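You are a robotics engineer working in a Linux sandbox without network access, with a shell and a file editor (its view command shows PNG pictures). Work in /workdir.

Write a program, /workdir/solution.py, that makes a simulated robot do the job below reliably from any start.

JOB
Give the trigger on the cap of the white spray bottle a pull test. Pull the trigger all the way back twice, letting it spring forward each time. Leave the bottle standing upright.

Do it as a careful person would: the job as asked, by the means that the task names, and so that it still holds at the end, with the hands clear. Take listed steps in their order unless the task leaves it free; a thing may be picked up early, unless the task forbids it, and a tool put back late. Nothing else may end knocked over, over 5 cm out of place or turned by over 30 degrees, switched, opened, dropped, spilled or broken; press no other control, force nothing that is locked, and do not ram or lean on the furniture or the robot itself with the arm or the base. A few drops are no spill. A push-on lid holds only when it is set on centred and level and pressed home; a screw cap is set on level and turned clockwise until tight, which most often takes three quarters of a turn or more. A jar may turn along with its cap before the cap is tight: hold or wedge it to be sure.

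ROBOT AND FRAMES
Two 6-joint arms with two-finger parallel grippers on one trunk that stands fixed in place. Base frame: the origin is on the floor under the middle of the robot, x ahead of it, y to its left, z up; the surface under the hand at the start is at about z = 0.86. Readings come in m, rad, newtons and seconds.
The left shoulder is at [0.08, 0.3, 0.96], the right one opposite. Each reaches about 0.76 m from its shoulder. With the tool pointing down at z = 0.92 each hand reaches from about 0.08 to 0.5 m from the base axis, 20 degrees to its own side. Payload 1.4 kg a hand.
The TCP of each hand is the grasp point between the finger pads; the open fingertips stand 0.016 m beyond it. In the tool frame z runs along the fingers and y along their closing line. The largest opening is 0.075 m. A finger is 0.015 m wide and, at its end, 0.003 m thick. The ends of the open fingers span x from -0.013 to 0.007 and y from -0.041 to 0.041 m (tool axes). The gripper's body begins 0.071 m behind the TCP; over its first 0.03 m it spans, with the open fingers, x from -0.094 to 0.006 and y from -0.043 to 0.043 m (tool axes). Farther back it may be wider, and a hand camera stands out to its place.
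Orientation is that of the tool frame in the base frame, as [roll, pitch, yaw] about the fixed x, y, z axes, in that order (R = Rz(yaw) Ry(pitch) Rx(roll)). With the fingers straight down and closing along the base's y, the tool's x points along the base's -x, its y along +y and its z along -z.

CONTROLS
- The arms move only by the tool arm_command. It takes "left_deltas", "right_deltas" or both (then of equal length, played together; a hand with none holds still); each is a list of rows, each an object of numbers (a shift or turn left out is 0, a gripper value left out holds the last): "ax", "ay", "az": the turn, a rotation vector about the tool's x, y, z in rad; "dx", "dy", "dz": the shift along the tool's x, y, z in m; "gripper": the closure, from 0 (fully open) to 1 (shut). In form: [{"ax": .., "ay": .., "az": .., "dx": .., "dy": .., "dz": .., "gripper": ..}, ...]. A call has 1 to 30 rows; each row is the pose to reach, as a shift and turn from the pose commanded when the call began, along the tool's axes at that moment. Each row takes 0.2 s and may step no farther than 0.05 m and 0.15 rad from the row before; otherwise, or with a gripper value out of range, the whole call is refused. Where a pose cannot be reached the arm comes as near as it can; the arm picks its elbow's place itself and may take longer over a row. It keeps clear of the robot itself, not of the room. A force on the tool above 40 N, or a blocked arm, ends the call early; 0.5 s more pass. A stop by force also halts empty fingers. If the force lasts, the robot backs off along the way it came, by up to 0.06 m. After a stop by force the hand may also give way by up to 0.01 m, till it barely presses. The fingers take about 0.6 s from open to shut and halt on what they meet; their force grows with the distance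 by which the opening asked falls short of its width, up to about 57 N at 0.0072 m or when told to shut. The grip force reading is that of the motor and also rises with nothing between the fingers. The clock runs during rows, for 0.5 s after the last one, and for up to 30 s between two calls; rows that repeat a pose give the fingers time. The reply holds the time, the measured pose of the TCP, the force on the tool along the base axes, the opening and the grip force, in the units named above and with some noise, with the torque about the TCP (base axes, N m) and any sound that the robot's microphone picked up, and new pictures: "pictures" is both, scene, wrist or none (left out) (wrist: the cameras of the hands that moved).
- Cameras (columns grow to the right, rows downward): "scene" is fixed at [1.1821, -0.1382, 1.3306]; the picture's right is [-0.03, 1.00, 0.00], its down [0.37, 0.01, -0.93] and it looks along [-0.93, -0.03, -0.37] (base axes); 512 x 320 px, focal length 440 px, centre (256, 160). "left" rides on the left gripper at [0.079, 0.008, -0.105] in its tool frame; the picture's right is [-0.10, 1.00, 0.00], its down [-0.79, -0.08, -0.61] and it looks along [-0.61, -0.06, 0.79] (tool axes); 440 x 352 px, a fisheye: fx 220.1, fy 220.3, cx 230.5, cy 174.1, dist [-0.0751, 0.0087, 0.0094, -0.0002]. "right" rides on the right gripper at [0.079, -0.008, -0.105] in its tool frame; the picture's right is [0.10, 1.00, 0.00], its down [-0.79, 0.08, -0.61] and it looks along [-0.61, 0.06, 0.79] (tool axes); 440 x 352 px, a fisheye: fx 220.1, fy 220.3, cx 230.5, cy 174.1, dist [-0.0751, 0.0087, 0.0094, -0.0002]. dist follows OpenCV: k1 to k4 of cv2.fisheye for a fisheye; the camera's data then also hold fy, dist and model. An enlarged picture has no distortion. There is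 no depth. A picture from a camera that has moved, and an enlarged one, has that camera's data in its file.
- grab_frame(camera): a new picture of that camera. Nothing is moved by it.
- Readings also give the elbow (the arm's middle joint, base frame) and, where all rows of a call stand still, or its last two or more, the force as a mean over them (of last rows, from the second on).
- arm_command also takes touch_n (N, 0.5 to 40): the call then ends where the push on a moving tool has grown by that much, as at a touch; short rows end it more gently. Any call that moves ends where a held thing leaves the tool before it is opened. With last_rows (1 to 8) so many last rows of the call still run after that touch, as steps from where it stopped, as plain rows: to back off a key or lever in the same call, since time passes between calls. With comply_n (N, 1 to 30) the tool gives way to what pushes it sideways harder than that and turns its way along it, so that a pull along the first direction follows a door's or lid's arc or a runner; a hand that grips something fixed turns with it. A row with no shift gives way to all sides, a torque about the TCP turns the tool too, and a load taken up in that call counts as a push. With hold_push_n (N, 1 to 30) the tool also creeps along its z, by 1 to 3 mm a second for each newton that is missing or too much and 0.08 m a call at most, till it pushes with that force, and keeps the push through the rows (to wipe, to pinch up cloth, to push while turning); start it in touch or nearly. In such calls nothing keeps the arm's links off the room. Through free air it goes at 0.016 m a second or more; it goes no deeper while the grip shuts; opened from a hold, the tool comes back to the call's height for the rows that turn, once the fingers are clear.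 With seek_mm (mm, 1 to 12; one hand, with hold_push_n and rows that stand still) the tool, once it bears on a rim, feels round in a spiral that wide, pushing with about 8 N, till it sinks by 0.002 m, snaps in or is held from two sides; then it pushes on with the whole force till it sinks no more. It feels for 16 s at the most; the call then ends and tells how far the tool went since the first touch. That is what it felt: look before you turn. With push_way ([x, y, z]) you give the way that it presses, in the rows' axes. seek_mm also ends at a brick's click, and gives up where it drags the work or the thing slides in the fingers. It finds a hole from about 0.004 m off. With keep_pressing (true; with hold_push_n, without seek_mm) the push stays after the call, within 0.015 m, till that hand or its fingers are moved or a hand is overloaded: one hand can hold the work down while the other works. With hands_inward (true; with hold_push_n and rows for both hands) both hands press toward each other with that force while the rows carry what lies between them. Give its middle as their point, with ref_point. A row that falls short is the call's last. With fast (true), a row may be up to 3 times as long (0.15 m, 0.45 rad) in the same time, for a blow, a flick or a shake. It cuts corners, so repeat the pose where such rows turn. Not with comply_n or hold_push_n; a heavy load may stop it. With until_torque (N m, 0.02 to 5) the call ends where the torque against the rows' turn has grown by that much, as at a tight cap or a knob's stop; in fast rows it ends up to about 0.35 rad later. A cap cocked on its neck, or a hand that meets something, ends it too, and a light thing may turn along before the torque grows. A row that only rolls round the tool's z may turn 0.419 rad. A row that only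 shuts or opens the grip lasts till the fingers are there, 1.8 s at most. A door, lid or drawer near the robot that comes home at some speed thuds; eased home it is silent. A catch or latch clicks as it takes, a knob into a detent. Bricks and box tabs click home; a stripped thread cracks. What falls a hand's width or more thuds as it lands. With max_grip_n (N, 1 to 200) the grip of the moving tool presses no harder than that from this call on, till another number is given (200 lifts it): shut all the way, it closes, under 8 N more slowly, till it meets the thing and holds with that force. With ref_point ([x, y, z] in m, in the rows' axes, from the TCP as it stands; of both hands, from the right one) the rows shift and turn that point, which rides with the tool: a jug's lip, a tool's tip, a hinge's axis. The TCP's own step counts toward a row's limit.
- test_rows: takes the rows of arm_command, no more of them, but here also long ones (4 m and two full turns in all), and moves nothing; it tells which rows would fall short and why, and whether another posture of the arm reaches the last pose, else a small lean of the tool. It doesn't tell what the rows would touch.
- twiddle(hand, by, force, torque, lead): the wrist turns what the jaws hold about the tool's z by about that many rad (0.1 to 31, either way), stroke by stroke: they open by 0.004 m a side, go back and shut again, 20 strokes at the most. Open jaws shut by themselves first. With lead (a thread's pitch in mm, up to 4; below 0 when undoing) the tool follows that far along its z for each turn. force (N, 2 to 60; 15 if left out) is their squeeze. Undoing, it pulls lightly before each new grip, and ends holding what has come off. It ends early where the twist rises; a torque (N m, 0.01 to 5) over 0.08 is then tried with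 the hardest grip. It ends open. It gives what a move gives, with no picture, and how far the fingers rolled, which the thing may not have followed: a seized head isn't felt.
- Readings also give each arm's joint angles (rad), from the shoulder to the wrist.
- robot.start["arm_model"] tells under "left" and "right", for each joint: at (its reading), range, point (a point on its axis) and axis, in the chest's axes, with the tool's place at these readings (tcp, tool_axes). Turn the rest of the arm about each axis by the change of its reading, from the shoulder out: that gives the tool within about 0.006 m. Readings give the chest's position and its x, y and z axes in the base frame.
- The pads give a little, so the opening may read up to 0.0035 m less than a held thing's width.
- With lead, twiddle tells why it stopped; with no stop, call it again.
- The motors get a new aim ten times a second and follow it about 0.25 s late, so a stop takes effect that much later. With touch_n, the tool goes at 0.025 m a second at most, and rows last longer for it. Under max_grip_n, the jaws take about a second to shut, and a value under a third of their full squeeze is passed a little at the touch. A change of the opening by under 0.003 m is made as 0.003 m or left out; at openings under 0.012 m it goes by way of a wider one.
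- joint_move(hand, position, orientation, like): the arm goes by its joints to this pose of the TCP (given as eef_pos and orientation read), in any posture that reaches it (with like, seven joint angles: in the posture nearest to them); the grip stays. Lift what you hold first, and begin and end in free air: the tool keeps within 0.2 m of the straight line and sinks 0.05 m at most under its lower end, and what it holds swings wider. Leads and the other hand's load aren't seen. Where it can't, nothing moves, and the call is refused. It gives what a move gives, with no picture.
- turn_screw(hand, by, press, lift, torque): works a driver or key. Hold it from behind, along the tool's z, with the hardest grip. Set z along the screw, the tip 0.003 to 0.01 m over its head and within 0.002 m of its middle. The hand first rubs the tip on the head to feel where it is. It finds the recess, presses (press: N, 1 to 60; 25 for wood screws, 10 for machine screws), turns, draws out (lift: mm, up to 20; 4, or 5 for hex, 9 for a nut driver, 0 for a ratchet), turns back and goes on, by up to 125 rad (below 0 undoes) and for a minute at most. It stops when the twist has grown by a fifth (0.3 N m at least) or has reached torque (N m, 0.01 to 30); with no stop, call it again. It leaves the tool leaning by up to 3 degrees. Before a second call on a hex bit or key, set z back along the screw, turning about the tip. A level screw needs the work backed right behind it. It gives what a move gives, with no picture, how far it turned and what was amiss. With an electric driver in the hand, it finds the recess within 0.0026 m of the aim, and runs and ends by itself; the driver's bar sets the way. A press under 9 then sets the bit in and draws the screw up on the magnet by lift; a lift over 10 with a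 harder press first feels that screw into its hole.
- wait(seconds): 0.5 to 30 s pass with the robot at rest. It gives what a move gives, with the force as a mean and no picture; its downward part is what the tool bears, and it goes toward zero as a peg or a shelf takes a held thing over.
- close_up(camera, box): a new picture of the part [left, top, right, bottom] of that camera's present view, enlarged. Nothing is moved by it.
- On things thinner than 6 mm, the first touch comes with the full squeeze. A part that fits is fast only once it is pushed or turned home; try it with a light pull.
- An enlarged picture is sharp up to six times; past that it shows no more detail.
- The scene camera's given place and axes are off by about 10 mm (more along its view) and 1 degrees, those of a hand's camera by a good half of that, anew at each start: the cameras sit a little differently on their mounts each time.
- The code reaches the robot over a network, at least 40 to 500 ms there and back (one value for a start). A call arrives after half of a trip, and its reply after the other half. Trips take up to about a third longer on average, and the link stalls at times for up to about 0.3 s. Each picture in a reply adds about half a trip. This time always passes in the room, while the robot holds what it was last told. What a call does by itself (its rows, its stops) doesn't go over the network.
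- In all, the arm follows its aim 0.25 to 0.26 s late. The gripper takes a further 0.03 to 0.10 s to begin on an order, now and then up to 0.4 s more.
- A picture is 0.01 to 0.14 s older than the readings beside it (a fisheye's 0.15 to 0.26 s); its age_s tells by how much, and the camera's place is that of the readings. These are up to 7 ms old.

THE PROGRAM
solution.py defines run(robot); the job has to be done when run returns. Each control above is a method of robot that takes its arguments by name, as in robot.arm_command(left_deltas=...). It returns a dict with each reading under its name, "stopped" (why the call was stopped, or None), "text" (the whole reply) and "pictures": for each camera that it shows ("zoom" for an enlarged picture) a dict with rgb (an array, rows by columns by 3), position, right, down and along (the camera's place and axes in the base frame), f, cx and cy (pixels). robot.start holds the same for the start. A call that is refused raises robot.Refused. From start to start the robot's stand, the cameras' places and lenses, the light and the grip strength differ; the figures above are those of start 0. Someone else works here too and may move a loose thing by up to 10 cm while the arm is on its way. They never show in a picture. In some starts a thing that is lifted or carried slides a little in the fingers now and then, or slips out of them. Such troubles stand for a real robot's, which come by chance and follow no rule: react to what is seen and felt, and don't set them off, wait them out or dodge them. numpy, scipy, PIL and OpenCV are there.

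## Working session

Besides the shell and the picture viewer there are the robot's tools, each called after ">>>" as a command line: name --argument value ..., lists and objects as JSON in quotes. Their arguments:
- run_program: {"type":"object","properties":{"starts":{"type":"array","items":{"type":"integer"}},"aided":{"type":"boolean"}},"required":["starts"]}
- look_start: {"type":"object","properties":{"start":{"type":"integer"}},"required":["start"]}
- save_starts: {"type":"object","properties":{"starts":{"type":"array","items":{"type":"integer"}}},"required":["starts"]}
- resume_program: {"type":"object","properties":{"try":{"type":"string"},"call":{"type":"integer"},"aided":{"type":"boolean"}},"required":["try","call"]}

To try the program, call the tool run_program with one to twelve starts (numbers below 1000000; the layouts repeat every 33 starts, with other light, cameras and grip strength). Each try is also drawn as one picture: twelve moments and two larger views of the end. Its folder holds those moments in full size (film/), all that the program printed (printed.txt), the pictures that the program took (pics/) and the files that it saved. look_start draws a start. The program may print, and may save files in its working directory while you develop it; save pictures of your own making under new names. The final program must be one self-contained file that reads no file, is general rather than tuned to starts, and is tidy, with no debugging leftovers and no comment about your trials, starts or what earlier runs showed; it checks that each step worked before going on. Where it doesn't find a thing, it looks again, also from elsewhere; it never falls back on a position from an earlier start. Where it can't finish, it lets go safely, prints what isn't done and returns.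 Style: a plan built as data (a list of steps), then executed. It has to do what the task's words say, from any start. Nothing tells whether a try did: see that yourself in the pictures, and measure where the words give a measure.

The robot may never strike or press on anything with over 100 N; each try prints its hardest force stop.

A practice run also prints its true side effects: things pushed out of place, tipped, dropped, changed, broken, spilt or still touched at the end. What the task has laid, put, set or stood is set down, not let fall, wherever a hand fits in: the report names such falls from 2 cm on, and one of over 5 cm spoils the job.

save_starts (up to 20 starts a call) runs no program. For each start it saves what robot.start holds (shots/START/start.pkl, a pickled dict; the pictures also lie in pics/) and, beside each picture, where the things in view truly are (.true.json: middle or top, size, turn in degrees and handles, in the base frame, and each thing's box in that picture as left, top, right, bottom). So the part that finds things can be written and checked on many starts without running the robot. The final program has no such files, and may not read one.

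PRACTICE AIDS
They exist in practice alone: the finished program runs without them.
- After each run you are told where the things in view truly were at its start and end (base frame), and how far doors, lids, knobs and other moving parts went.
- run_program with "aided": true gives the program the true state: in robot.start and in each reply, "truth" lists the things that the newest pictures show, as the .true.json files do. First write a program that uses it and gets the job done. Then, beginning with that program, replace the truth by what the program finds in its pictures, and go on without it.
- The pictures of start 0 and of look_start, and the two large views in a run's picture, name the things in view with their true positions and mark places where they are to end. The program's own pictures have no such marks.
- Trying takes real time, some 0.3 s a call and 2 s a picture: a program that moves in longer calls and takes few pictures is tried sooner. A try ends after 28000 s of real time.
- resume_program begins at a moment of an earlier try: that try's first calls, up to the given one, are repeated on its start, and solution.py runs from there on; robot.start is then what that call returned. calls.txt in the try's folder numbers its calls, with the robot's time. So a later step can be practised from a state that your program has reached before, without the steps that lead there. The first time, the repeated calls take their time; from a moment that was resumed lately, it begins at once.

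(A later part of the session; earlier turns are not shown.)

>>> run_program --starts '[101,123,232,345,462,577,613,788,846,999,4321,65432]'

```text
start 101: the program ran to its end; ended at 86 s after 72 calls; force stops 0; side effects: none; picture: runs/015_start101/film.png
truly, at the start (base frame, m): spray bottle trigger middle [0.64, -0.061, 1.085], turned to -0.0 degrees (shut 0.0, open 20.0); spray bottle middle [0.64, -0.097, 0.995], turned -90.0 degrees; top supply drawer middle [0.652, 0.551, 0.713], slid to 0.0 (shut 0.0, open 0.36); new carriage bolt middle [0.79, 0.423, 0.868], turned -90.0 degrees; new carriage bolt middle [0.79, 0.457, 0.868], turned -90.0 degrees; new carriage bolt middle [0.79, 0.491, 0.868], turned -90.0 degrees; stop button middle [0.837, -0.305, 0.935], slid to 0.0 (shut 0.0, open 0.005); start button middle [0.837, -0.245, 0.926], slid to -0.0 (shut 0.0, open 0.003)
truly, at the end (base frame, m): spray bottle trigger middle [0.64, -0.06, 1.085], turned to -0.0 degrees (shut 0.0, open 20.0); spray bottle middle [0.641, -0.097, 0.995], turned -89.0 degrees; stop button middle [0.837, -0.305, 0.935], slid to 0.0 (shut 0.0, open 0.005); start button middle [0.837, -0.245, 0.926], slid to -0.0 (shut 0.0, open 0.003)
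truly, parts that move: spray bottle trigger turns from 0 (shut) to 20 (open) degrees: -0 at the start, -0 to 20 on the way, -0 at the end; top supply drawer slides from 0 (shut) to 360 (open) mm: 0 at the start, 0 to 0 on the way, 0 at the end; stop button slides from 0 (shut) to 5 (open) mm: 0 at the start, 0 to 0 on the way, 0 at the end; start button slides from 0 (shut) to 3 (open) mm: -0 at the start, -0 to -0 on the way, -0 at the end; second hold-down clamp turns from 0 (shut) to 90 (open) degrees: 0 at the start, 0 to 0 on the way, 0 at the end; router power switch turns from 0 (shut) to 90 (open) degrees: 0 at the start, 0 to 0 on the way, 0 at the end; first clamp stud slides from 0 (shut) to 3 (open) mm: 0 at the start, 0 to 0 on the way, 0 at the end; first hold-down clamp turns from 0 (shut) to 90 (open) degrees: 0 at the start, 0 to 0 on the way, 0 at the end
trigger at its rear stop: jaws 52.6 mm, 34 N
trigger forward again: 0.0 degrees
trigger at its rear stop: jaws 52.2 mm, 34 N
trigger forward again: 0.2 degrees
bottle seen standing, 5 degrees from the vertical
done: the trigger was pulled twice and the bottle stands upright

start 123: the program ran to its end; ended at 89 s after 63 calls; force stops 0; side effects: none; picture: runs/015_start123/film.png
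truly, at the start (base frame, m): spray bottle trigger middle [0.64, 0.039, 1.085], turned to -0.0 degrees (shut 0.0, open 20.0); spray bottle middle [0.64, 0.003, 0.995], turned -90.0 degrees; new carriage bolt middle [0.79, 0.523, 0.868], turned -90.0 degrees
truly, at the end (base frame, m): spray bottle trigger middle [0.645, 0.041, 1.085], turned to -0.0 degrees (shut 0.0, open 20.0); spray bottle middle [0.643, 0.004, 0.995], turned -93.0 degrees
truly, parts that move: spray bottle trigger turns from 0 (shut) to 20 (open) degrees: -0 at the start, -0 to 20 on the way, -0 at the end; start button slides from 0 (shut) to 3 (open) mm: -0 at the start, -0 to -0 on the way, -0 at the end; stop button slides from 0 (shut) to 5 (open) mm: 0 at the start, 0 to 0 on the way, 0 at the end; second hold-down clamp turns from 0 (shut) to 90 (open) degrees: 0 at the start, 0 to 0 on the way, 0 at the end; first clamp stud slides from 0 (shut) to 3 (open) mm: 0 at the start, 0 to 0 on the way, 0 at the end; program dial turns from 0 (shut) to 90 (open) degrees: 0 at the start, 0 to 0 on the way, 0 at the end; first hold-down clamp turns from 0 (shut) to 90 (open) degrees: 0 at the start, 0 to 0 on the way, 0 at the end
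trigger at its rear stop: jaws 51.8 mm, 33 N
trigger forward again: 0.5 degrees
trigger at its rear stop: jaws 51.7 mm, 34 N
trigger forward again: 0.3 degrees
bottle seen standing, 2 degrees from the vertical
done: the trigger was pulled twice and the bottle stands upright

start 232: the program ran to its end; ended at 102 s after 66 calls; force stops 0; side effects: none; picture: runs/015_start232/film.png
truly, at the start (base frame, m): spray bottle trigger middle [0.54, -0.011, 1.085], turned to -0.0 degrees (shut 0.0, open 20.0); spray bottle middle [0.54, -0.047, 0.995], turned -90.0 degrees; new carriage bolt middle [0.69, 0.473, 0.868], turned -90.0 degrees; stop button middle [0.737, -0.255, 0.935], slid to 0.0 (shut 0.0, open 0.005); new carriage bolt middle [0.69, 0.507, 0.868], turned -90.0 degrees; start button middle [0.737, -0.195, 0.926], slid to -0.0 (shut 0.0, open 0.003); new carriage bolt middle [0.69, 0.541, 0.868], turned -90.0 degrees; top supply drawer middle [0.552, 0.601, 0.713], slid to 0.0 (shut 0.0, open 0.36); new carriage bolt middle [0.69, 0.575, 0.868], turned -90.0 degrees; program dial middle [0.8, -0.249, 0.932], turned to 0.0 degrees (shut 0.0, open 90.0); router power switch middle [0.8, -0.195, 0.932], turned to 0.0 degrees (shut 0.0, open 90.0); oil tin middle [0.82, 0.445, 0.89], turned -90.0 degrees
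truly, at the end (base frame, m): spray bottle trigger middle [0.545, -0.009, 1.085], turned to -0.0 degrees (shut 0.0, open 20.0); spray bottle middle [0.543, -0.046, 0.995], turned -93.0 degrees; stop button middle [0.737, -0.255, 0.935], slid to 0.0 (shut 0.0, open 0.005); program dial middle [0.8, -0.249, 0.932], turned to 0.0 degrees (shut 0.0, open 90.0); new carriage bolt middle [0.69, 0.473, 0.868], turned -90.0 degrees; new carriage bolt middle [0.69, 0.507, 0.868], turned -90.0 degrees
truly, parts that move: spray bottle trigger turns from 0 (shut) to 20 (open) degrees: -0 at the start, -0 to 20 on the way, -0 at the end; stop button slides from 0 (shut) to 5 (open) mm: 0 at the start, 0 to 0 on the way, 0 at the end; start button slides from 0 (shut) to 3 (open) mm: -0 at the start, -0 to -0 on the way, -0 at the end; top supply drawer slides from 0 (shut) to 360 (open) mm: 0 at the start, 0 to 0 on the way, 0 at the end; program dial turns from 0 (shut) to 90 (open) degrees: 0 at the start, 0 to 0 on the way, 0 at the end; router power switch turns from 0 (shut) to 90 (open) degrees: 0 at the start, 0 to 0 on the way, 0 at the end; second hold-down clamp turns from 0 (shut) to 90 (open) degrees: 0 at the start, 0 to 0 on the way, 0 at the end; first clamp stud slides from 0 (shut) to 3 (open) mm: 0 at the start, 0 to 0 on the way, 0 at the end
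trigger at its rear stop: jaws 51.7 mm, 35 N
trigger forward again: 0.2 degrees
trigger at its rear stop: jaws 51.7 mm, 34 N
trigger forward again: 0.3 degrees
bottle seen standing, 2 degrees from the vertical
done: the trigger was pulled twice and the bottle stands upright

start 345: the program ran to its end; ended at 92 s after 68 calls; force stops 0; side effects: none; picture: runs/015_start345/film.png
truly, at the start (base frame, m): spray bottle trigger middle [0.59, -0.011, 1.085], turned to -0.0 degrees (shut 0.0, open 20.0); spray bottle middle [0.59, -0.047, 0.995], turned -90.0 degrees; new carriage bolt middle [0.74, 0.473, 0.868], turned -90.0 degrees; new carriage bolt middle [0.74, 0.507, 0.868], turned -90.0 degrees; top supply drawer middle [0.602, 0.601, 0.713], slid to 0.0 (shut 0.0, open 0.36); start button middle [0.787, -0.195, 0.926], slid to -0.0 (shut 0.0, open 0.003); new carriage bolt middle [0.74, 0.541, 0.868], turned -90.0 degrees; new carriage bolt middle [0.74, 0.575, 0.868], turned -90.0 degrees
truly, at the end (base frame, m): spray bottle trigger middle [0.591, -0.011, 1.085], turned to -0.0 degrees (shut 0.0, open 20.0); spray bottle middle [0.591, -0.048, 0.995], turned -90.0 degrees; stop button middle [0.787, -0.255, 0.935], slid to 0.0 (shut 0.0, open 0.005)
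truly, parts that move: spray bottle trigger turns from 0 (shut) to 20 (open) degrees: -0 at the start, -0 to 20 on the way, -0 at the end; top supply drawer slides from 0 (shut) to 360 (open) mm: 0 at the start, 0 to 0 on the way, 0 at the end; start button slides from 0 (shut) to 3 (open) mm: -0 at the start, -0 to -0 on the way, -0 at the end; stop button slides from 0 (shut) to 5 (open) mm: 0 at the start, 0 to 0 on the way, 0 at the end; second hold-down clamp turns from 0 (shut) to 90 (open) degrees: 0 at the start, 0 to 0 on the way, 0 at the end; program dial turns from 0 (shut) to 90 (open) degrees: 0 at the start, 0 to 0 on the way, 0 at the end; first clamp stud slides from 0 (shut) to 3 (open) mm: 0 at the start, 0 to 0 on the way, 0 at the end
trigger at its rear stop: jaws 52.4 mm, 32 N
trigger forward again: 0.1 degrees
trigger at its rear stop: jaws 52.4 mm, 32 N
trigger forward again: 0.1 degrees
bottle seen standing, 0 degrees from the vertical
done: the trigger was pulled twice and the bottle stands upright

start 462: the program ran to its end; ended at 86 s after 68 calls; force stops 0; side effects: none; picture: runs/015_start462/film.png
truly, at the start (base frame, m): spray bottle trigger middle [0.59, -0.061, 1.085], turned to -0.0 degrees (shut 0.0, open 20.0); spray bottle middle [0.59, -0.097, 0.995], turned -90.0 degrees; new carriage bolt middle [0.74, 0.423, 0.868], turned -90.0 degrees; top supply drawer middle [0.602, 0.551, 0.713], slid to 0.0 (shut 0.0, open 0.36); new carriage bolt middle [0.74, 0.457, 0.868], turned -90.0 degrees; new carriage bolt middle [0.74, 0.491, 0.868], turned -90.0 degrees; start button middle [0.787, -0.245, 0.926], slid to -0.0 (shut 0.0, open 0.003); new carriage bolt middle [0.74, 0.525, 0.868], turned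 -90.0 degrees
truly, at the end (base frame, m): spray bottle trigger middle [0.595, -0.059, 1.085], turned to -0.0 degrees (shut 0.0, open 20.0); spray bottle middle [0.593, -0.096, 0.995], turned -93.0 degrees; stop button middle [0.787, -0.305, 0.935], slid to 0.0 (shut 0.0, open 0.005); new carriage bolt middle [0.74, 0.423, 0.868], turned -90.0 degrees
truly, parts that move: spray bottle trigger turns from 0 (shut) to 20 (open) degrees: -0 at the start, -0 to 20 on the way, -0 at the end; top supply drawer slides from 0 (shut) to 360 (open) mm: 0 at the start, 0 to 0 on the way, 0 at the end; start button slides from 0 (shut) to 3 (open) mm: -0 at the start, -0 to -0 on the way, -0 at the end; stop button slides from 0 (shut) to 5 (open) mm: 0 at the start, 0 to 0 on the way, 0 at the end; second hold-down clamp turns from 0 (shut) to 90 (open) degrees: 0 at the start, 0 to 0 on the way, 0 at the end; program dial turns from 0 (shut) to 90 (open) degrees: 0 at the start, 0 to 0 on the way, 0 at the end; first clamp stud slides from 0 (shut) to 3 (open) mm: 0 at the start, 0 to 0 on the way, 0 at the end
trigger at its rear stop: jaws 51.2 mm, 34 N
trigger forward again: 0.9 degrees
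trigger at its rear stop: jaws 51.2 mm, 34 N
trigger forward again: 0.7 degrees
bottle seen standing, 2 degrees from the vertical
done: the trigger was pulled twice and the bottle stands upright

start 577: the program ran to its end; ended at 88 s after 68 calls; force stops 0; side effects: none; picture: runs/015_start577/film.png
truly, at the start (base frame, m): spray bottle trigger middle [0.54, -0.011, 1.085], turned to -0.0 degrees (shut 0.0, open 20.0); spray bottle middle [0.54, -0.047, 0.995], turned -90.0 degrees; new carriage bolt middle [0.69, 0.473, 0.868], turned -90.0 degrees; stop button middle [0.737, -0.255, 0.935], slid to 0.0 (shut 0.0, open 0.005); new carriage bolt middle [0.69, 0.507, 0.868], turned -90.0 degrees; start button middle [0.737, -0.195, 0.926], slid to -0.0 (shut 0.0, open 0.003); new carriage bolt middle [0.69, 0.541, 0.868], turned -90.0 degrees; top supply drawer middle [0.552, 0.601, 0.713], slid to 0.0 (shut 0.0, open 0.36); new carriage bolt middle [0.69, 0.575, 0.868], turned -90.0 degrees; program dial middle [0.8, -0.249, 0.932], turned to 0.0 degrees (shut 0.0, open 90.0); router power switch middle [0.8, -0.195, 0.932], turned to 0.0 degrees (shut 0.0, open 90.0); first hold-down clamp middle [0.832, 0.295, 0.948], turned to 0.0 degrees (shut 0.0, open 90.0); oil tin middle [0.82, 0.445, 0.89], turned -90.0 degrees
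truly, at the end (base frame, m): spray bottle trigger middle [0.54, -0.011, 1.085], turned to -0.0 degrees (shut 0.0, open 20.0); spray bottle middle [0.54, -0.048, 0.995], turned -89.0 degrees; stop button middle [0.737, -0.255, 0.935], slid to 0.0 (shut 0.0, open 0.005); start button middle [0.737, -0.195, 0.926], slid to -0.0 (shut 0.0, open 0.003); new carriage bolt middle [0.69, 0.473, 0.868], turned -90.0 degrees; new carriage bolt middle [0.69, 0.507, 0.868], turned -90.0 degrees; new carriage bolt middle [0.69, 0.541, 0.868], turned -90.0 degrees
truly, parts that move: spray bottle trigger turns from 0 (shut) to 20 (open) degrees: -0 at the start, -0 to 20 on the way, -0 at the end; stop button slides from 0 (shut) to 5 (open) mm: 0 at the start, 0 to 0 on the way, 0 at the end; start button slides from 0 (shut) to 3 (open) mm: -0 at the start, -0 to -0 on the way, -0 at the end; top supply drawer slides from 0 (shut) to 360 (open) mm: 0 at the start, 0 to 0 on the way, 0 at the end; program dial turns from 0 (shut) to 90 (open) degrees: 0 at the start, 0 to 0 on the way, 0 at the end; router power switch turns from 0 (shut) to 90 (open) degrees: 0 at the start, 0 to 0 on the way, 0 at the end; first hold-down clamp turns from 0 (shut) to 90 (open) degrees: 0 at the start, 0 to 0 on the way, 0 at the end; second hold-down clamp turns from 0 (shut) to 90 (open) degrees: 0 at the start, 0 to 0 on the way, 0 at the end
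trigger at its rear stop: jaws 52.4 mm, 32 N
trigger forward again: -0.4 degrees
trigger at its rear stop: jaws 52.6 mm, 32 N
trigger forward again: -0.1 degrees
bottle seen standing, 5 degrees from the vertical
done: the trigger was pulled twice and the bottle stands upright

start 613: the program ran to its end; ended at 94 s after 72 calls; force stops 0; side effects: none; picture: runs/015_start613/film.png
truly, at the start (base frame, m): spray bottle trigger middle [0.64, -0.061, 1.085], turned to -0.0 degrees (shut 0.0, open 20.0); spray bottle middle [0.64, -0.097, 0.995], turned -90.0 degrees; top supply drawer middle [0.652, 0.551, 0.713], slid to 0.0 (shut 0.0, open 0.36); new carriage bolt middle [0.79, 0.423, 0.868], turned -90.0 degrees; new carriage bolt middle [0.79, 0.457, 0.868], turned -90.0 degrees; new carriage bolt middle [0.79, 0.491, 0.868], turned -90.0 degrees; new carriage bolt middle [0.79, 0.525, 0.868], turned -90.0 degrees
truly, at the end (base frame, m): spray bottle trigger middle [0.641, -0.061, 1.085], turned to -0.0 degrees (shut 0.0, open 20.0); spray bottle middle [0.642, -0.097, 0.995], turned -90.0 degrees; stop button middle [0.837, -0.305, 0.935], slid to 0.0 (shut 0.0, open 0.005)
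truly, parts that move: spray bottle trigger turns from 0 (shut) to 20 (open) degrees: -0 at the start, -0 to 20 on the way, -0 at the end; top supply drawer slides from 0 (shut) to 360 (open) mm: 0 at the start, 0 to 0 on the way, 0 at the end; stop button slides from 0 (shut) to 5 (open) mm: 0 at the start, 0 to 0 on the way, 0 at the end; start button slides from 0 (shut) to 3 (open) mm: -0 at the start, -0 to -0 on the way, -0 at the end; second hold-down clamp turns from 0 (shut) to 90 (open) degrees: 0 at the start, 0 to 0 on the way, 0 at the end; first clamp stud slides from 0 (shut) to 3 (open) mm: 0 at the start, 0 to 0 on the way, 0 at the end; first hold-down clamp turns from 0 (shut) to 90 (open) degrees: 0 at the start, 0 to 0 on the way, 0 at the end; program dial turns from 0 (shut) to 90 (open) degrees: 0 at the start, 0 to 0 on the way, 0 at the end
trigger at its rear stop: jaws 52.4 mm, 29 N
trigger forward again: -0.0 degrees
trigger at its rear stop: jaws 52.4 mm, 30 N
trigger forward again: -0.2 degrees
bottle seen standing, 3 degrees from the vertical
done: the trigger was pulled twice and the bottle stands upright

start 788: the program ran to its end; ended at 82 s after 66 calls; force stops 0; side effects: none; picture: runs/015_start788/film.png
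truly, at the start (base frame, m): spray bottle trigger middle [0.59, -0.011, 1.085], turned to -0.0 degrees (shut 0.0, open 20.0); spray bottle middle [0.59, -0.047, 0.995], turned -90.0 degrees; new carriage bolt middle [0.74, 0.473, 0.868], turned -90.0 degrees; stop button middle [0.787, -0.255, 0.935], slid to 0.0 (shut 0.0, open 0.005); new carriage bolt middle [0.74, 0.507, 0.868], turned -90.0 degrees; start button middle [0.787, -0.195, 0.926], slid to -0.0 (shut 0.0, open 0.003); top supply drawer middle [0.602, 0.601, 0.713], slid to 0.0 (shut 0.0, open 0.36); new carriage bolt middle [0.74, 0.541, 0.868], turned -90.0 degrees; new carriage bolt middle [0.74, 0.575, 0.868], turned -90.0 degrees
truly, at the end (base frame, m): spray bottle trigger middle [0.596, -0.009, 1.085], turned to -0.0 degrees (shut 0.0, open 20.0); spray bottle middle [0.593, -0.045, 0.995], turned -93.0 degrees; stop button middle [0.787, -0.255, 0.935], slid to 0.0 (shut 0.0, open 0.005); menu board middle [0.494, -0.37, 0.469], turned -90.0 degrees
truly, parts that move: spray bottle trigger turns from 0 (shut) to 20 (open) degrees: -0 at the start, -0 to 20 on the way, -0 at the end; stop button slides from 0 (shut) to 5 (open) mm: 0 at the start, 0 to 0 on the way, 0 at the end; start button slides from 0 (shut) to 3 (open) mm: -0 at the start, -0 to -0 on the way, -0 at the end; top supply drawer slides from 0 (shut) to 360 (open) mm: 0 at the start, 0 to 0 on the way, 0 at the end; second hold-down clamp turns from 0 (shut) to 90 (open) degrees: 0 at the start, 0 to 0 on the way, 0 at the end; program dial turns from 0 (shut) to 90 (open) degrees: 0 at the start, 0 to 0 on the way, 0 at the end; first clamp stud slides from 0 (shut) to 3 (open) mm: 0 at the start, 0 to 0 on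 the way, 0 at the end; first hold-down clamp turns from 0 (shut) to 90 (open) degrees: 0 at the start, 0 to 0 on the way, 0 at the end
trigger at its rear stop: jaws 51.3 mm, 30 N
trigger forward again: 0.3 degrees
trigger at its rear stop: jaws 50.2 mm, 30 N
trigger forward again: 0.3 degrees
bottle seen standing, 2 degrees from the vertical
done: the trigger was pulled twice and the bottle stands upright

start 846: the program ran to its end; ended at 99 s after 72 calls; force stops 0; side effects: none; picture: runs/015_start846/film.png
truly, at the start (base frame, m): spray bottle trigger middle [0.64, -0.061, 1.085], turned to -0.0 degrees (shut 0.0, open 20.0); spray bottle middle [0.64, -0.097, 0.995], turned -90.0 degrees; top supply drawer middle [0.652, 0.551, 0.713], slid to 0.0 (shut 0.0, open 0.36); new carriage bolt middle [0.79, 0.423, 0.868], turned -90.0 degrees; new carriage bolt middle [0.79, 0.457, 0.868], turned -90.0 degrees; new carriage bolt middle [0.79, 0.491, 0.868], turned -90.0 degrees
truly, at the end (base frame, m): spray bottle trigger middle [0.646, -0.06, 1.085], turned to -0.0 degrees (shut 0.0, open 20.0); spray bottle middle [0.644, -0.097, 0.995], turned -94.0 degrees; stop button middle [0.837, -0.305, 0.935], slid to 0.0 (shut 0.0, open 0.005)
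truly, parts that move: spray bottle trigger turns from 0 (shut) to 20 (open) degrees: -0 at the start, -0 to 20 on the way, -0 at the end; top supply drawer slides from 0 (shut) to 360 (open) mm: 0 at the start, 0 to 0 on the way, 0 at the end; stop button slides from 0 (shut) to 5 (open) mm: 0 at the start, 0 to 0 on the way, 0 at the end; start button slides from 0 (shut) to 3 (open) mm: -0 at the start, -0 to -0 on the way, -0 at the end; second hold-down clamp turns from 0 (shut) to 90 (open) degrees: 0 at the start, 0 to 0 on the way, 0 at the end; program dial turns from 0 (shut) to 90 (open) degrees: 0 at the start, 0 to 0 on the way, 0 at the end; first clamp stud slides from 0 (shut) to 3 (open) mm: 0 at the start, 0 to 0 on the way, 0 at the end; first hold-down clamp turns from 0 (shut) to 90 (open) degrees: 0 at the start, 0 to 0 on the way, 0 at the end
trigger at its rear stop: jaws 51.0 mm, 31 N
trigger forward again: 0.1 degrees
trigger at its rear stop: jaws 51.7 mm, 32 N
trigger forward again: 0.1 degrees
bottle seen standing, 9 degrees from the vertical
done: the trigger was pulled twice and the bottle stands upright

start 999: the program ran to its end; ended at 97 s after 68 calls; force stops 0; side effects: none; picture: runs/015_start999/film.png
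truly, at the start (base frame, m): spray bottle trigger middle [0.59, -0.061, 1.085], turned to -0.0 degrees (shut 0.0, open 20.0); spray bottle middle [0.59, -0.097, 0.995], turned -90.0 degrees; new carriage bolt middle [0.74, 0.423, 0.868], turned -90.0 degrees; top supply drawer middle [0.602, 0.551, 0.713], slid to 0.0 (shut 0.0, open 0.36); new carriage bolt middle [0.74, 0.457, 0.868], turned -90.0 degrees; new carriage bolt middle [0.74, 0.491, 0.868], turned -90.0 degrees; start button middle [0.787, -0.245, 0.926], slid to -0.0 (shut 0.0, open 0.003); new carriage bolt middle [0.74, 0.525, 0.868], turned -90.0 degrees
truly, at the end (base frame, m): spray bottle trigger middle [0.59, -0.062, 1.085], turned to -0.0 degrees (shut 0.0, open 20.0); spray bottle middle [0.59, -0.099, 0.995], turned -89.0 degrees; stop button middle [0.787, -0.305, 0.935], slid to 0.0 (shut 0.0, open 0.005); new carriage bolt middle [0.74, 0.423, 0.868], turned -90.0 degrees
truly, parts that move: spray bottle trigger turns from 0 (shut) to 20 (open) degrees: -0 at the start, -0 to 20 on the way, -0 at the end; top supply drawer slides from 0 (shut) to 360 (open) mm: 0 at the start, 0 to 0 on the way, 0 at the end; start button slides from 0 (shut) to 3 (open) mm: -0 at the start, -0 to -0 on the way, -0 at the end; stop button slides from 0 (shut) to 5 (open) mm: 0 at the start, 0 to 0 on the way, 0 at the end; second hold-down clamp turns from 0 (shut) to 90 (open) degrees: 0 at the start, 0 to 0 on the way, 0 at the end; program dial turns from 0 (shut) to 90 (open) degrees: 0 at the start, 0 to 0 on the way, 0 at the end; first clamp stud slides from 0 (shut) to 3 (open) mm: 0 at the start, 0 to 0 on the way, 0 at the end
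trigger at its rear stop: jaws 52.5 mm, 34 N
trigger forward again: -0.3 degrees
trigger at its rear stop: jaws 52.1 mm, 34 N
trigger forward again: -0.1 degrees
bottle seen standing, 5 degrees from the vertical
done: the trigger was pulled twice and the bottle stands upright

start 4321: the program ran to its end; ended at 102 s after 65 calls; force stops 0; side effects: none; picture: runs/015_start4321/film.png
truly, at the start (base frame, m): spray bottle trigger middle [0.59, -0.011, 1.085], turned to -0.0 degrees (shut 0.0, open 20.0); spray bottle middle [0.59, -0.047, 0.995], turned -90.0 degrees; new carriage bolt middle [0.74, 0.473, 0.868], turned -90.0 degrees; new carriage bolt middle [0.74, 0.507, 0.868], turned -90.0 degrees; top supply drawer middle [0.602, 0.601, 0.713], slid to 0.0 (shut 0.0, open 0.36); new carriage bolt middle [0.74, 0.541, 0.868], turned -90.0 degrees; new carriage bolt middle [0.74, 0.575, 0.868], turned -90.0 degrees
truly, at the end (base frame, m): spray bottle trigger middle [0.596, -0.01, 1.085], turned to -0.0 degrees (shut 0.0, open 20.0); spray bottle middle [0.593, -0.046, 0.995], turned -94.0 degrees; stop button middle [0.787, -0.255, 0.935], slid to 0.0 (shut 0.0, open 0.005)
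truly, parts that move: spray bottle trigger turns from 0 (shut) to 20 (open) degrees: -0 at the start, -0 to 20 on the way, -0 at the end; top supply drawer slides from 0 (shut) to 360 (open) mm: 0 at the start, 0 to 0 on the way, 0 at the end; stop button slides from 0 (shut) to 5 (open) mm: 0 at the start, 0 to 0 on the way, 0 at the end; second hold-down clamp turns from 0 (shut) to 90 (open) degrees: 0 at the start, 0 to 0 on the way, 0 at the end; program dial turns from 0 (shut) to 90 (open) degrees: 0 at the start, 0 to 0 on the way, 0 at the end; first clamp stud slides from 0 (shut) to 3 (open) mm: 0 at the start, 0 to 0 on the way, 0 at the end
trigger at its rear stop: jaws 51.4 mm, 34 N
trigger forward again: 0.8 degrees
trigger at its rear stop: jaws 50.8 mm, 34 N
trigger forward again: 0.9 degrees
bottle seen standing, 3 degrees from the vertical
done: the trigger was pulled twice and the bottle stands upright

start 65432: the program ran to its end; ended at 86 s after 65 calls; force stops 0; side effects: none; picture: runs/015_start65432/film.png
truly, at the start (base frame, m): spray bottle trigger middle [0.59, -0.011, 1.085], turned to -0.0 degrees (shut 0.0, open 20.0); spray bottle middle [0.59, -0.047, 0.995], turned -90.0 degrees; new carriage bolt middle [0.74, 0.473, 0.868], turned -90.0 degrees; stop button middle [0.787, -0.255, 0.935], slid to 0.0 (shut 0.0, open 0.005); new carriage bolt middle [0.74, 0.507, 0.868], turned -90.0 degrees; top supply drawer middle [0.602, 0.601, 0.713], slid to 0.0 (shut 0.0, open 0.36); start button middle [0.787, -0.195, 0.926], slid to -0.0 (shut 0.0, open 0.003); new carriage bolt middle [0.74, 0.541, 0.868], turned -90.0 degrees; menu board middle [0.494, -0.37, 0.469], turned -90.0 degrees; new carriage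 bolt middle [0.74, 0.575, 0.868], turned -90.0 degrees
truly, at the end (base frame, m): spray bottle trigger middle [0.595, -0.011, 1.085], turned to -0.0 degrees (shut 0.0, open 20.0); spray bottle middle [0.593, -0.048, 0.995], turned -94.0 degrees; stop button middle [0.787, -0.255, 0.935], slid to 0.0 (shut 0.0, open 0.005); start button middle [0.787, -0.195, 0.926], slid to -0.0 (shut 0.0, open 0.003); menu board middle [0.494, -0.37, 0.469], turned -90.0 degrees
truly, parts that move: spray bottle trigger turns from 0 (shut) to 20 (open) degrees: -0 at the start, -0 to 20 on the way, -0 at the end; stop button slides from 0 (shut) to 5 (open) mm: 0 at the start, 0 to 0 on the way, 0 at the end; top supply drawer slides from 0 (shut) to 360 (open) mm: 0 at the start, 0 to 0 on the way, 0 at the end; start button slides from 0 (shut) to 3 (open) mm: -0 at the start, -0 to -0 on the way, -0 at the end; second hold-down clamp turns from 0 (shut) to 90 (open) degrees: 0 at the start, 0 to 0 on the way, 0 at the end; router power switch turns from 0 (shut) to 90 (open) degrees: 0 at the start, 0 to 0 on the way, 0 at the end; program dial turns from 0 (shut) to 90 (open) degrees: 0 at the start, 0 to 0 on the way, 0 at the end; first clamp stud slides from 0 (shut) to 3 (open) mm: 0 at the start, 0 to 0 on the way, 0 at the end
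trigger at its rear stop: jaws 50.8 mm, 32 N
trigger forward again: 0.2 degrees
trigger at its rear stop: jaws 51.0 mm, 32 N
trigger forward again: 0.1 degrees
bottle seen standing, 7 degrees from the vertical
done: the trigger was pulled twice and the bottle stands upright
```

```bash
cd /workdir && python - <<'E'
import cv2,glob,numpy as np
T=[]
for d in sorted(glob.glob('runs/015*')):
    im=cv2.resize(cv2.imread(sorted(glob.glob(d+'/film/*'))[-1]),(400,250),interpolation=cv2.INTER_AREA); cv2.putText(im,d[9:],(4,18),0,.6,(0,255,255),2); T.append(im)
cv2.imwrite('ends.png',np.vstack([np.hstack(T[i:i+4]) for i in (0,4,8)]))
E
cmp solution.py runs/015_start846/solution.py && cmp solution.py main.py && echo same
```

```text
same
```

View /workdir/ends.png

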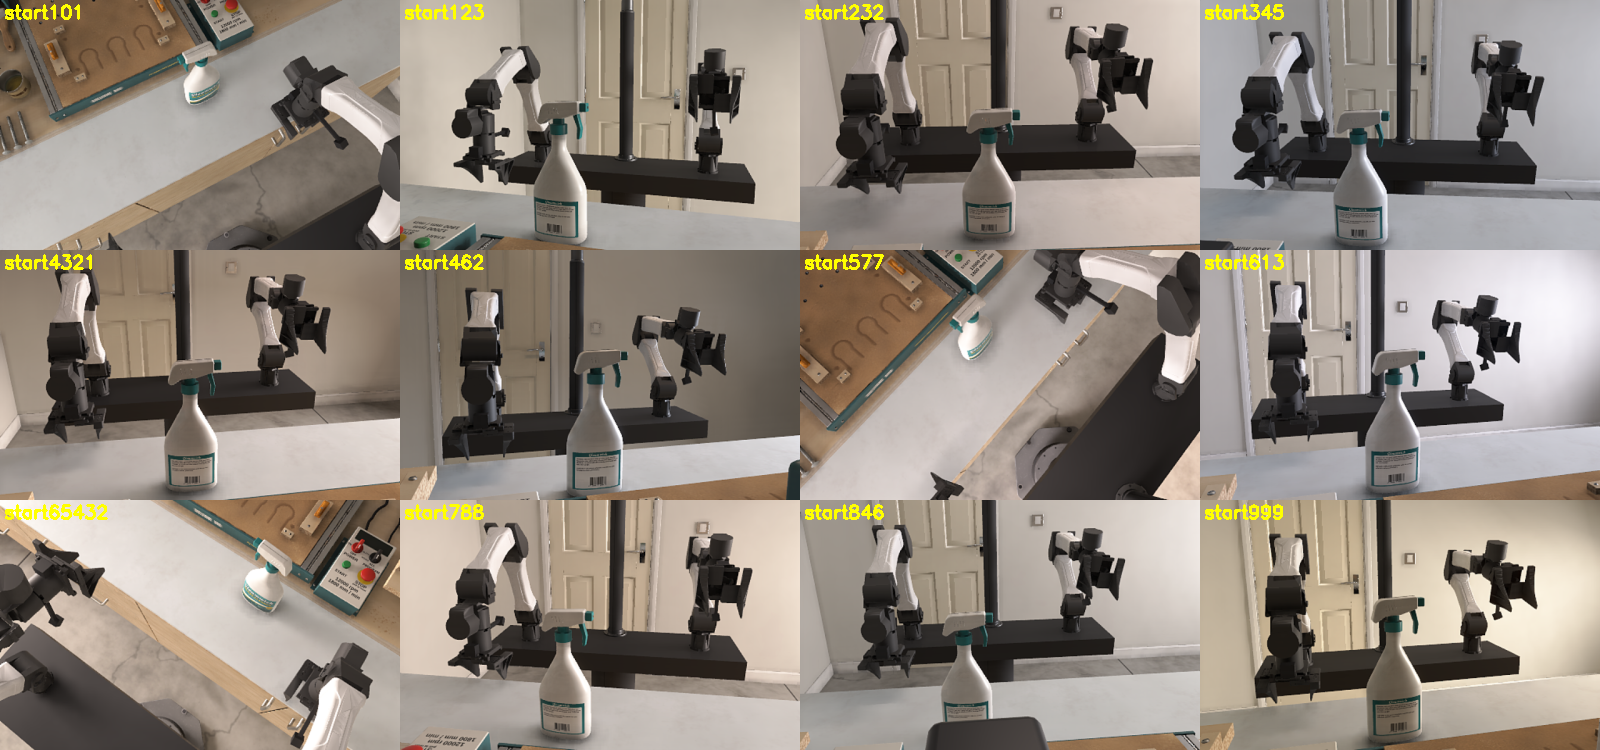

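View /workdir/runs/015_start846/film.png

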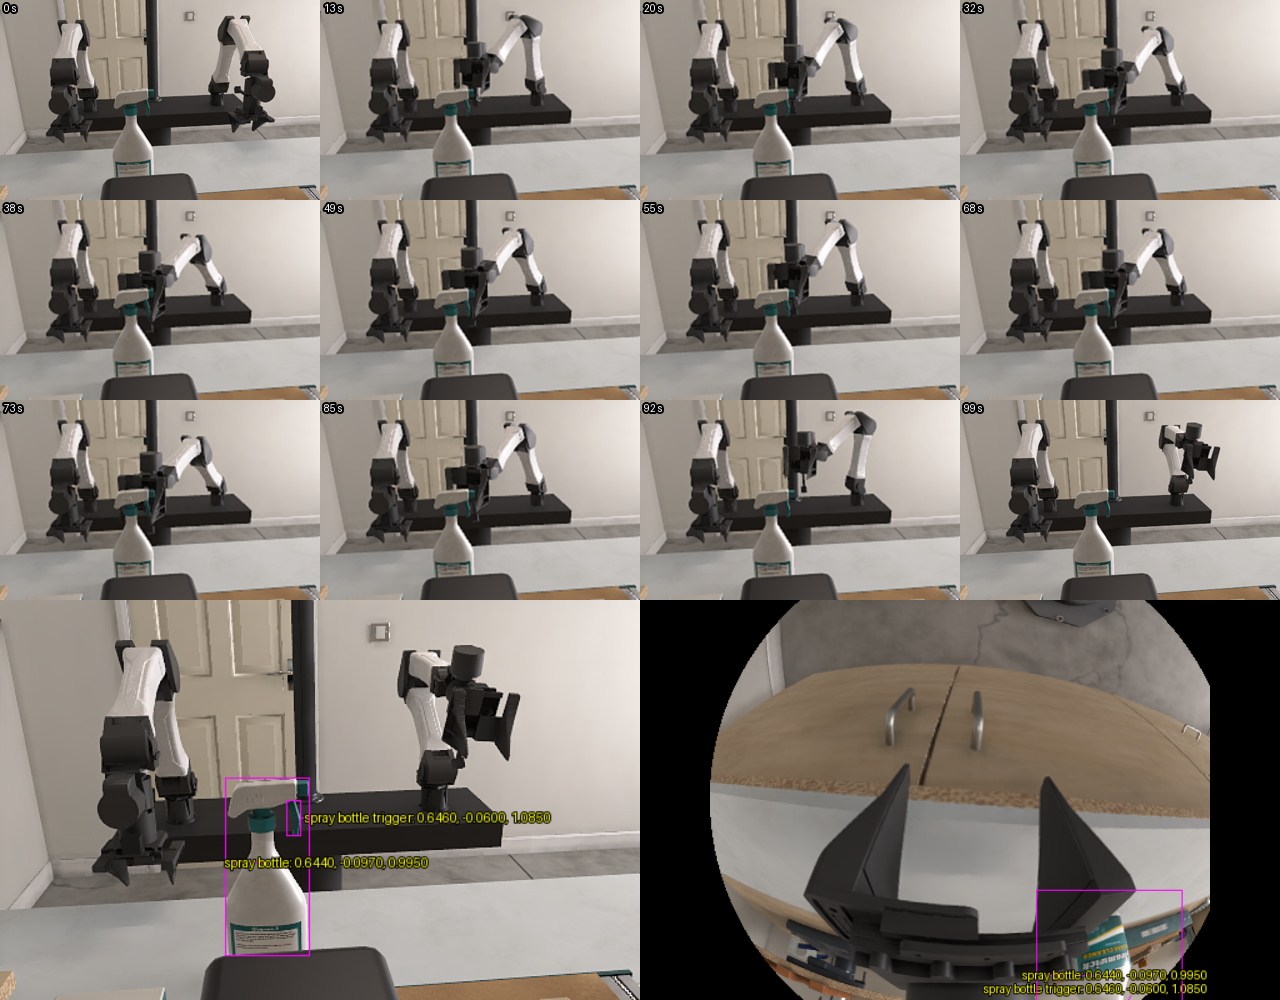

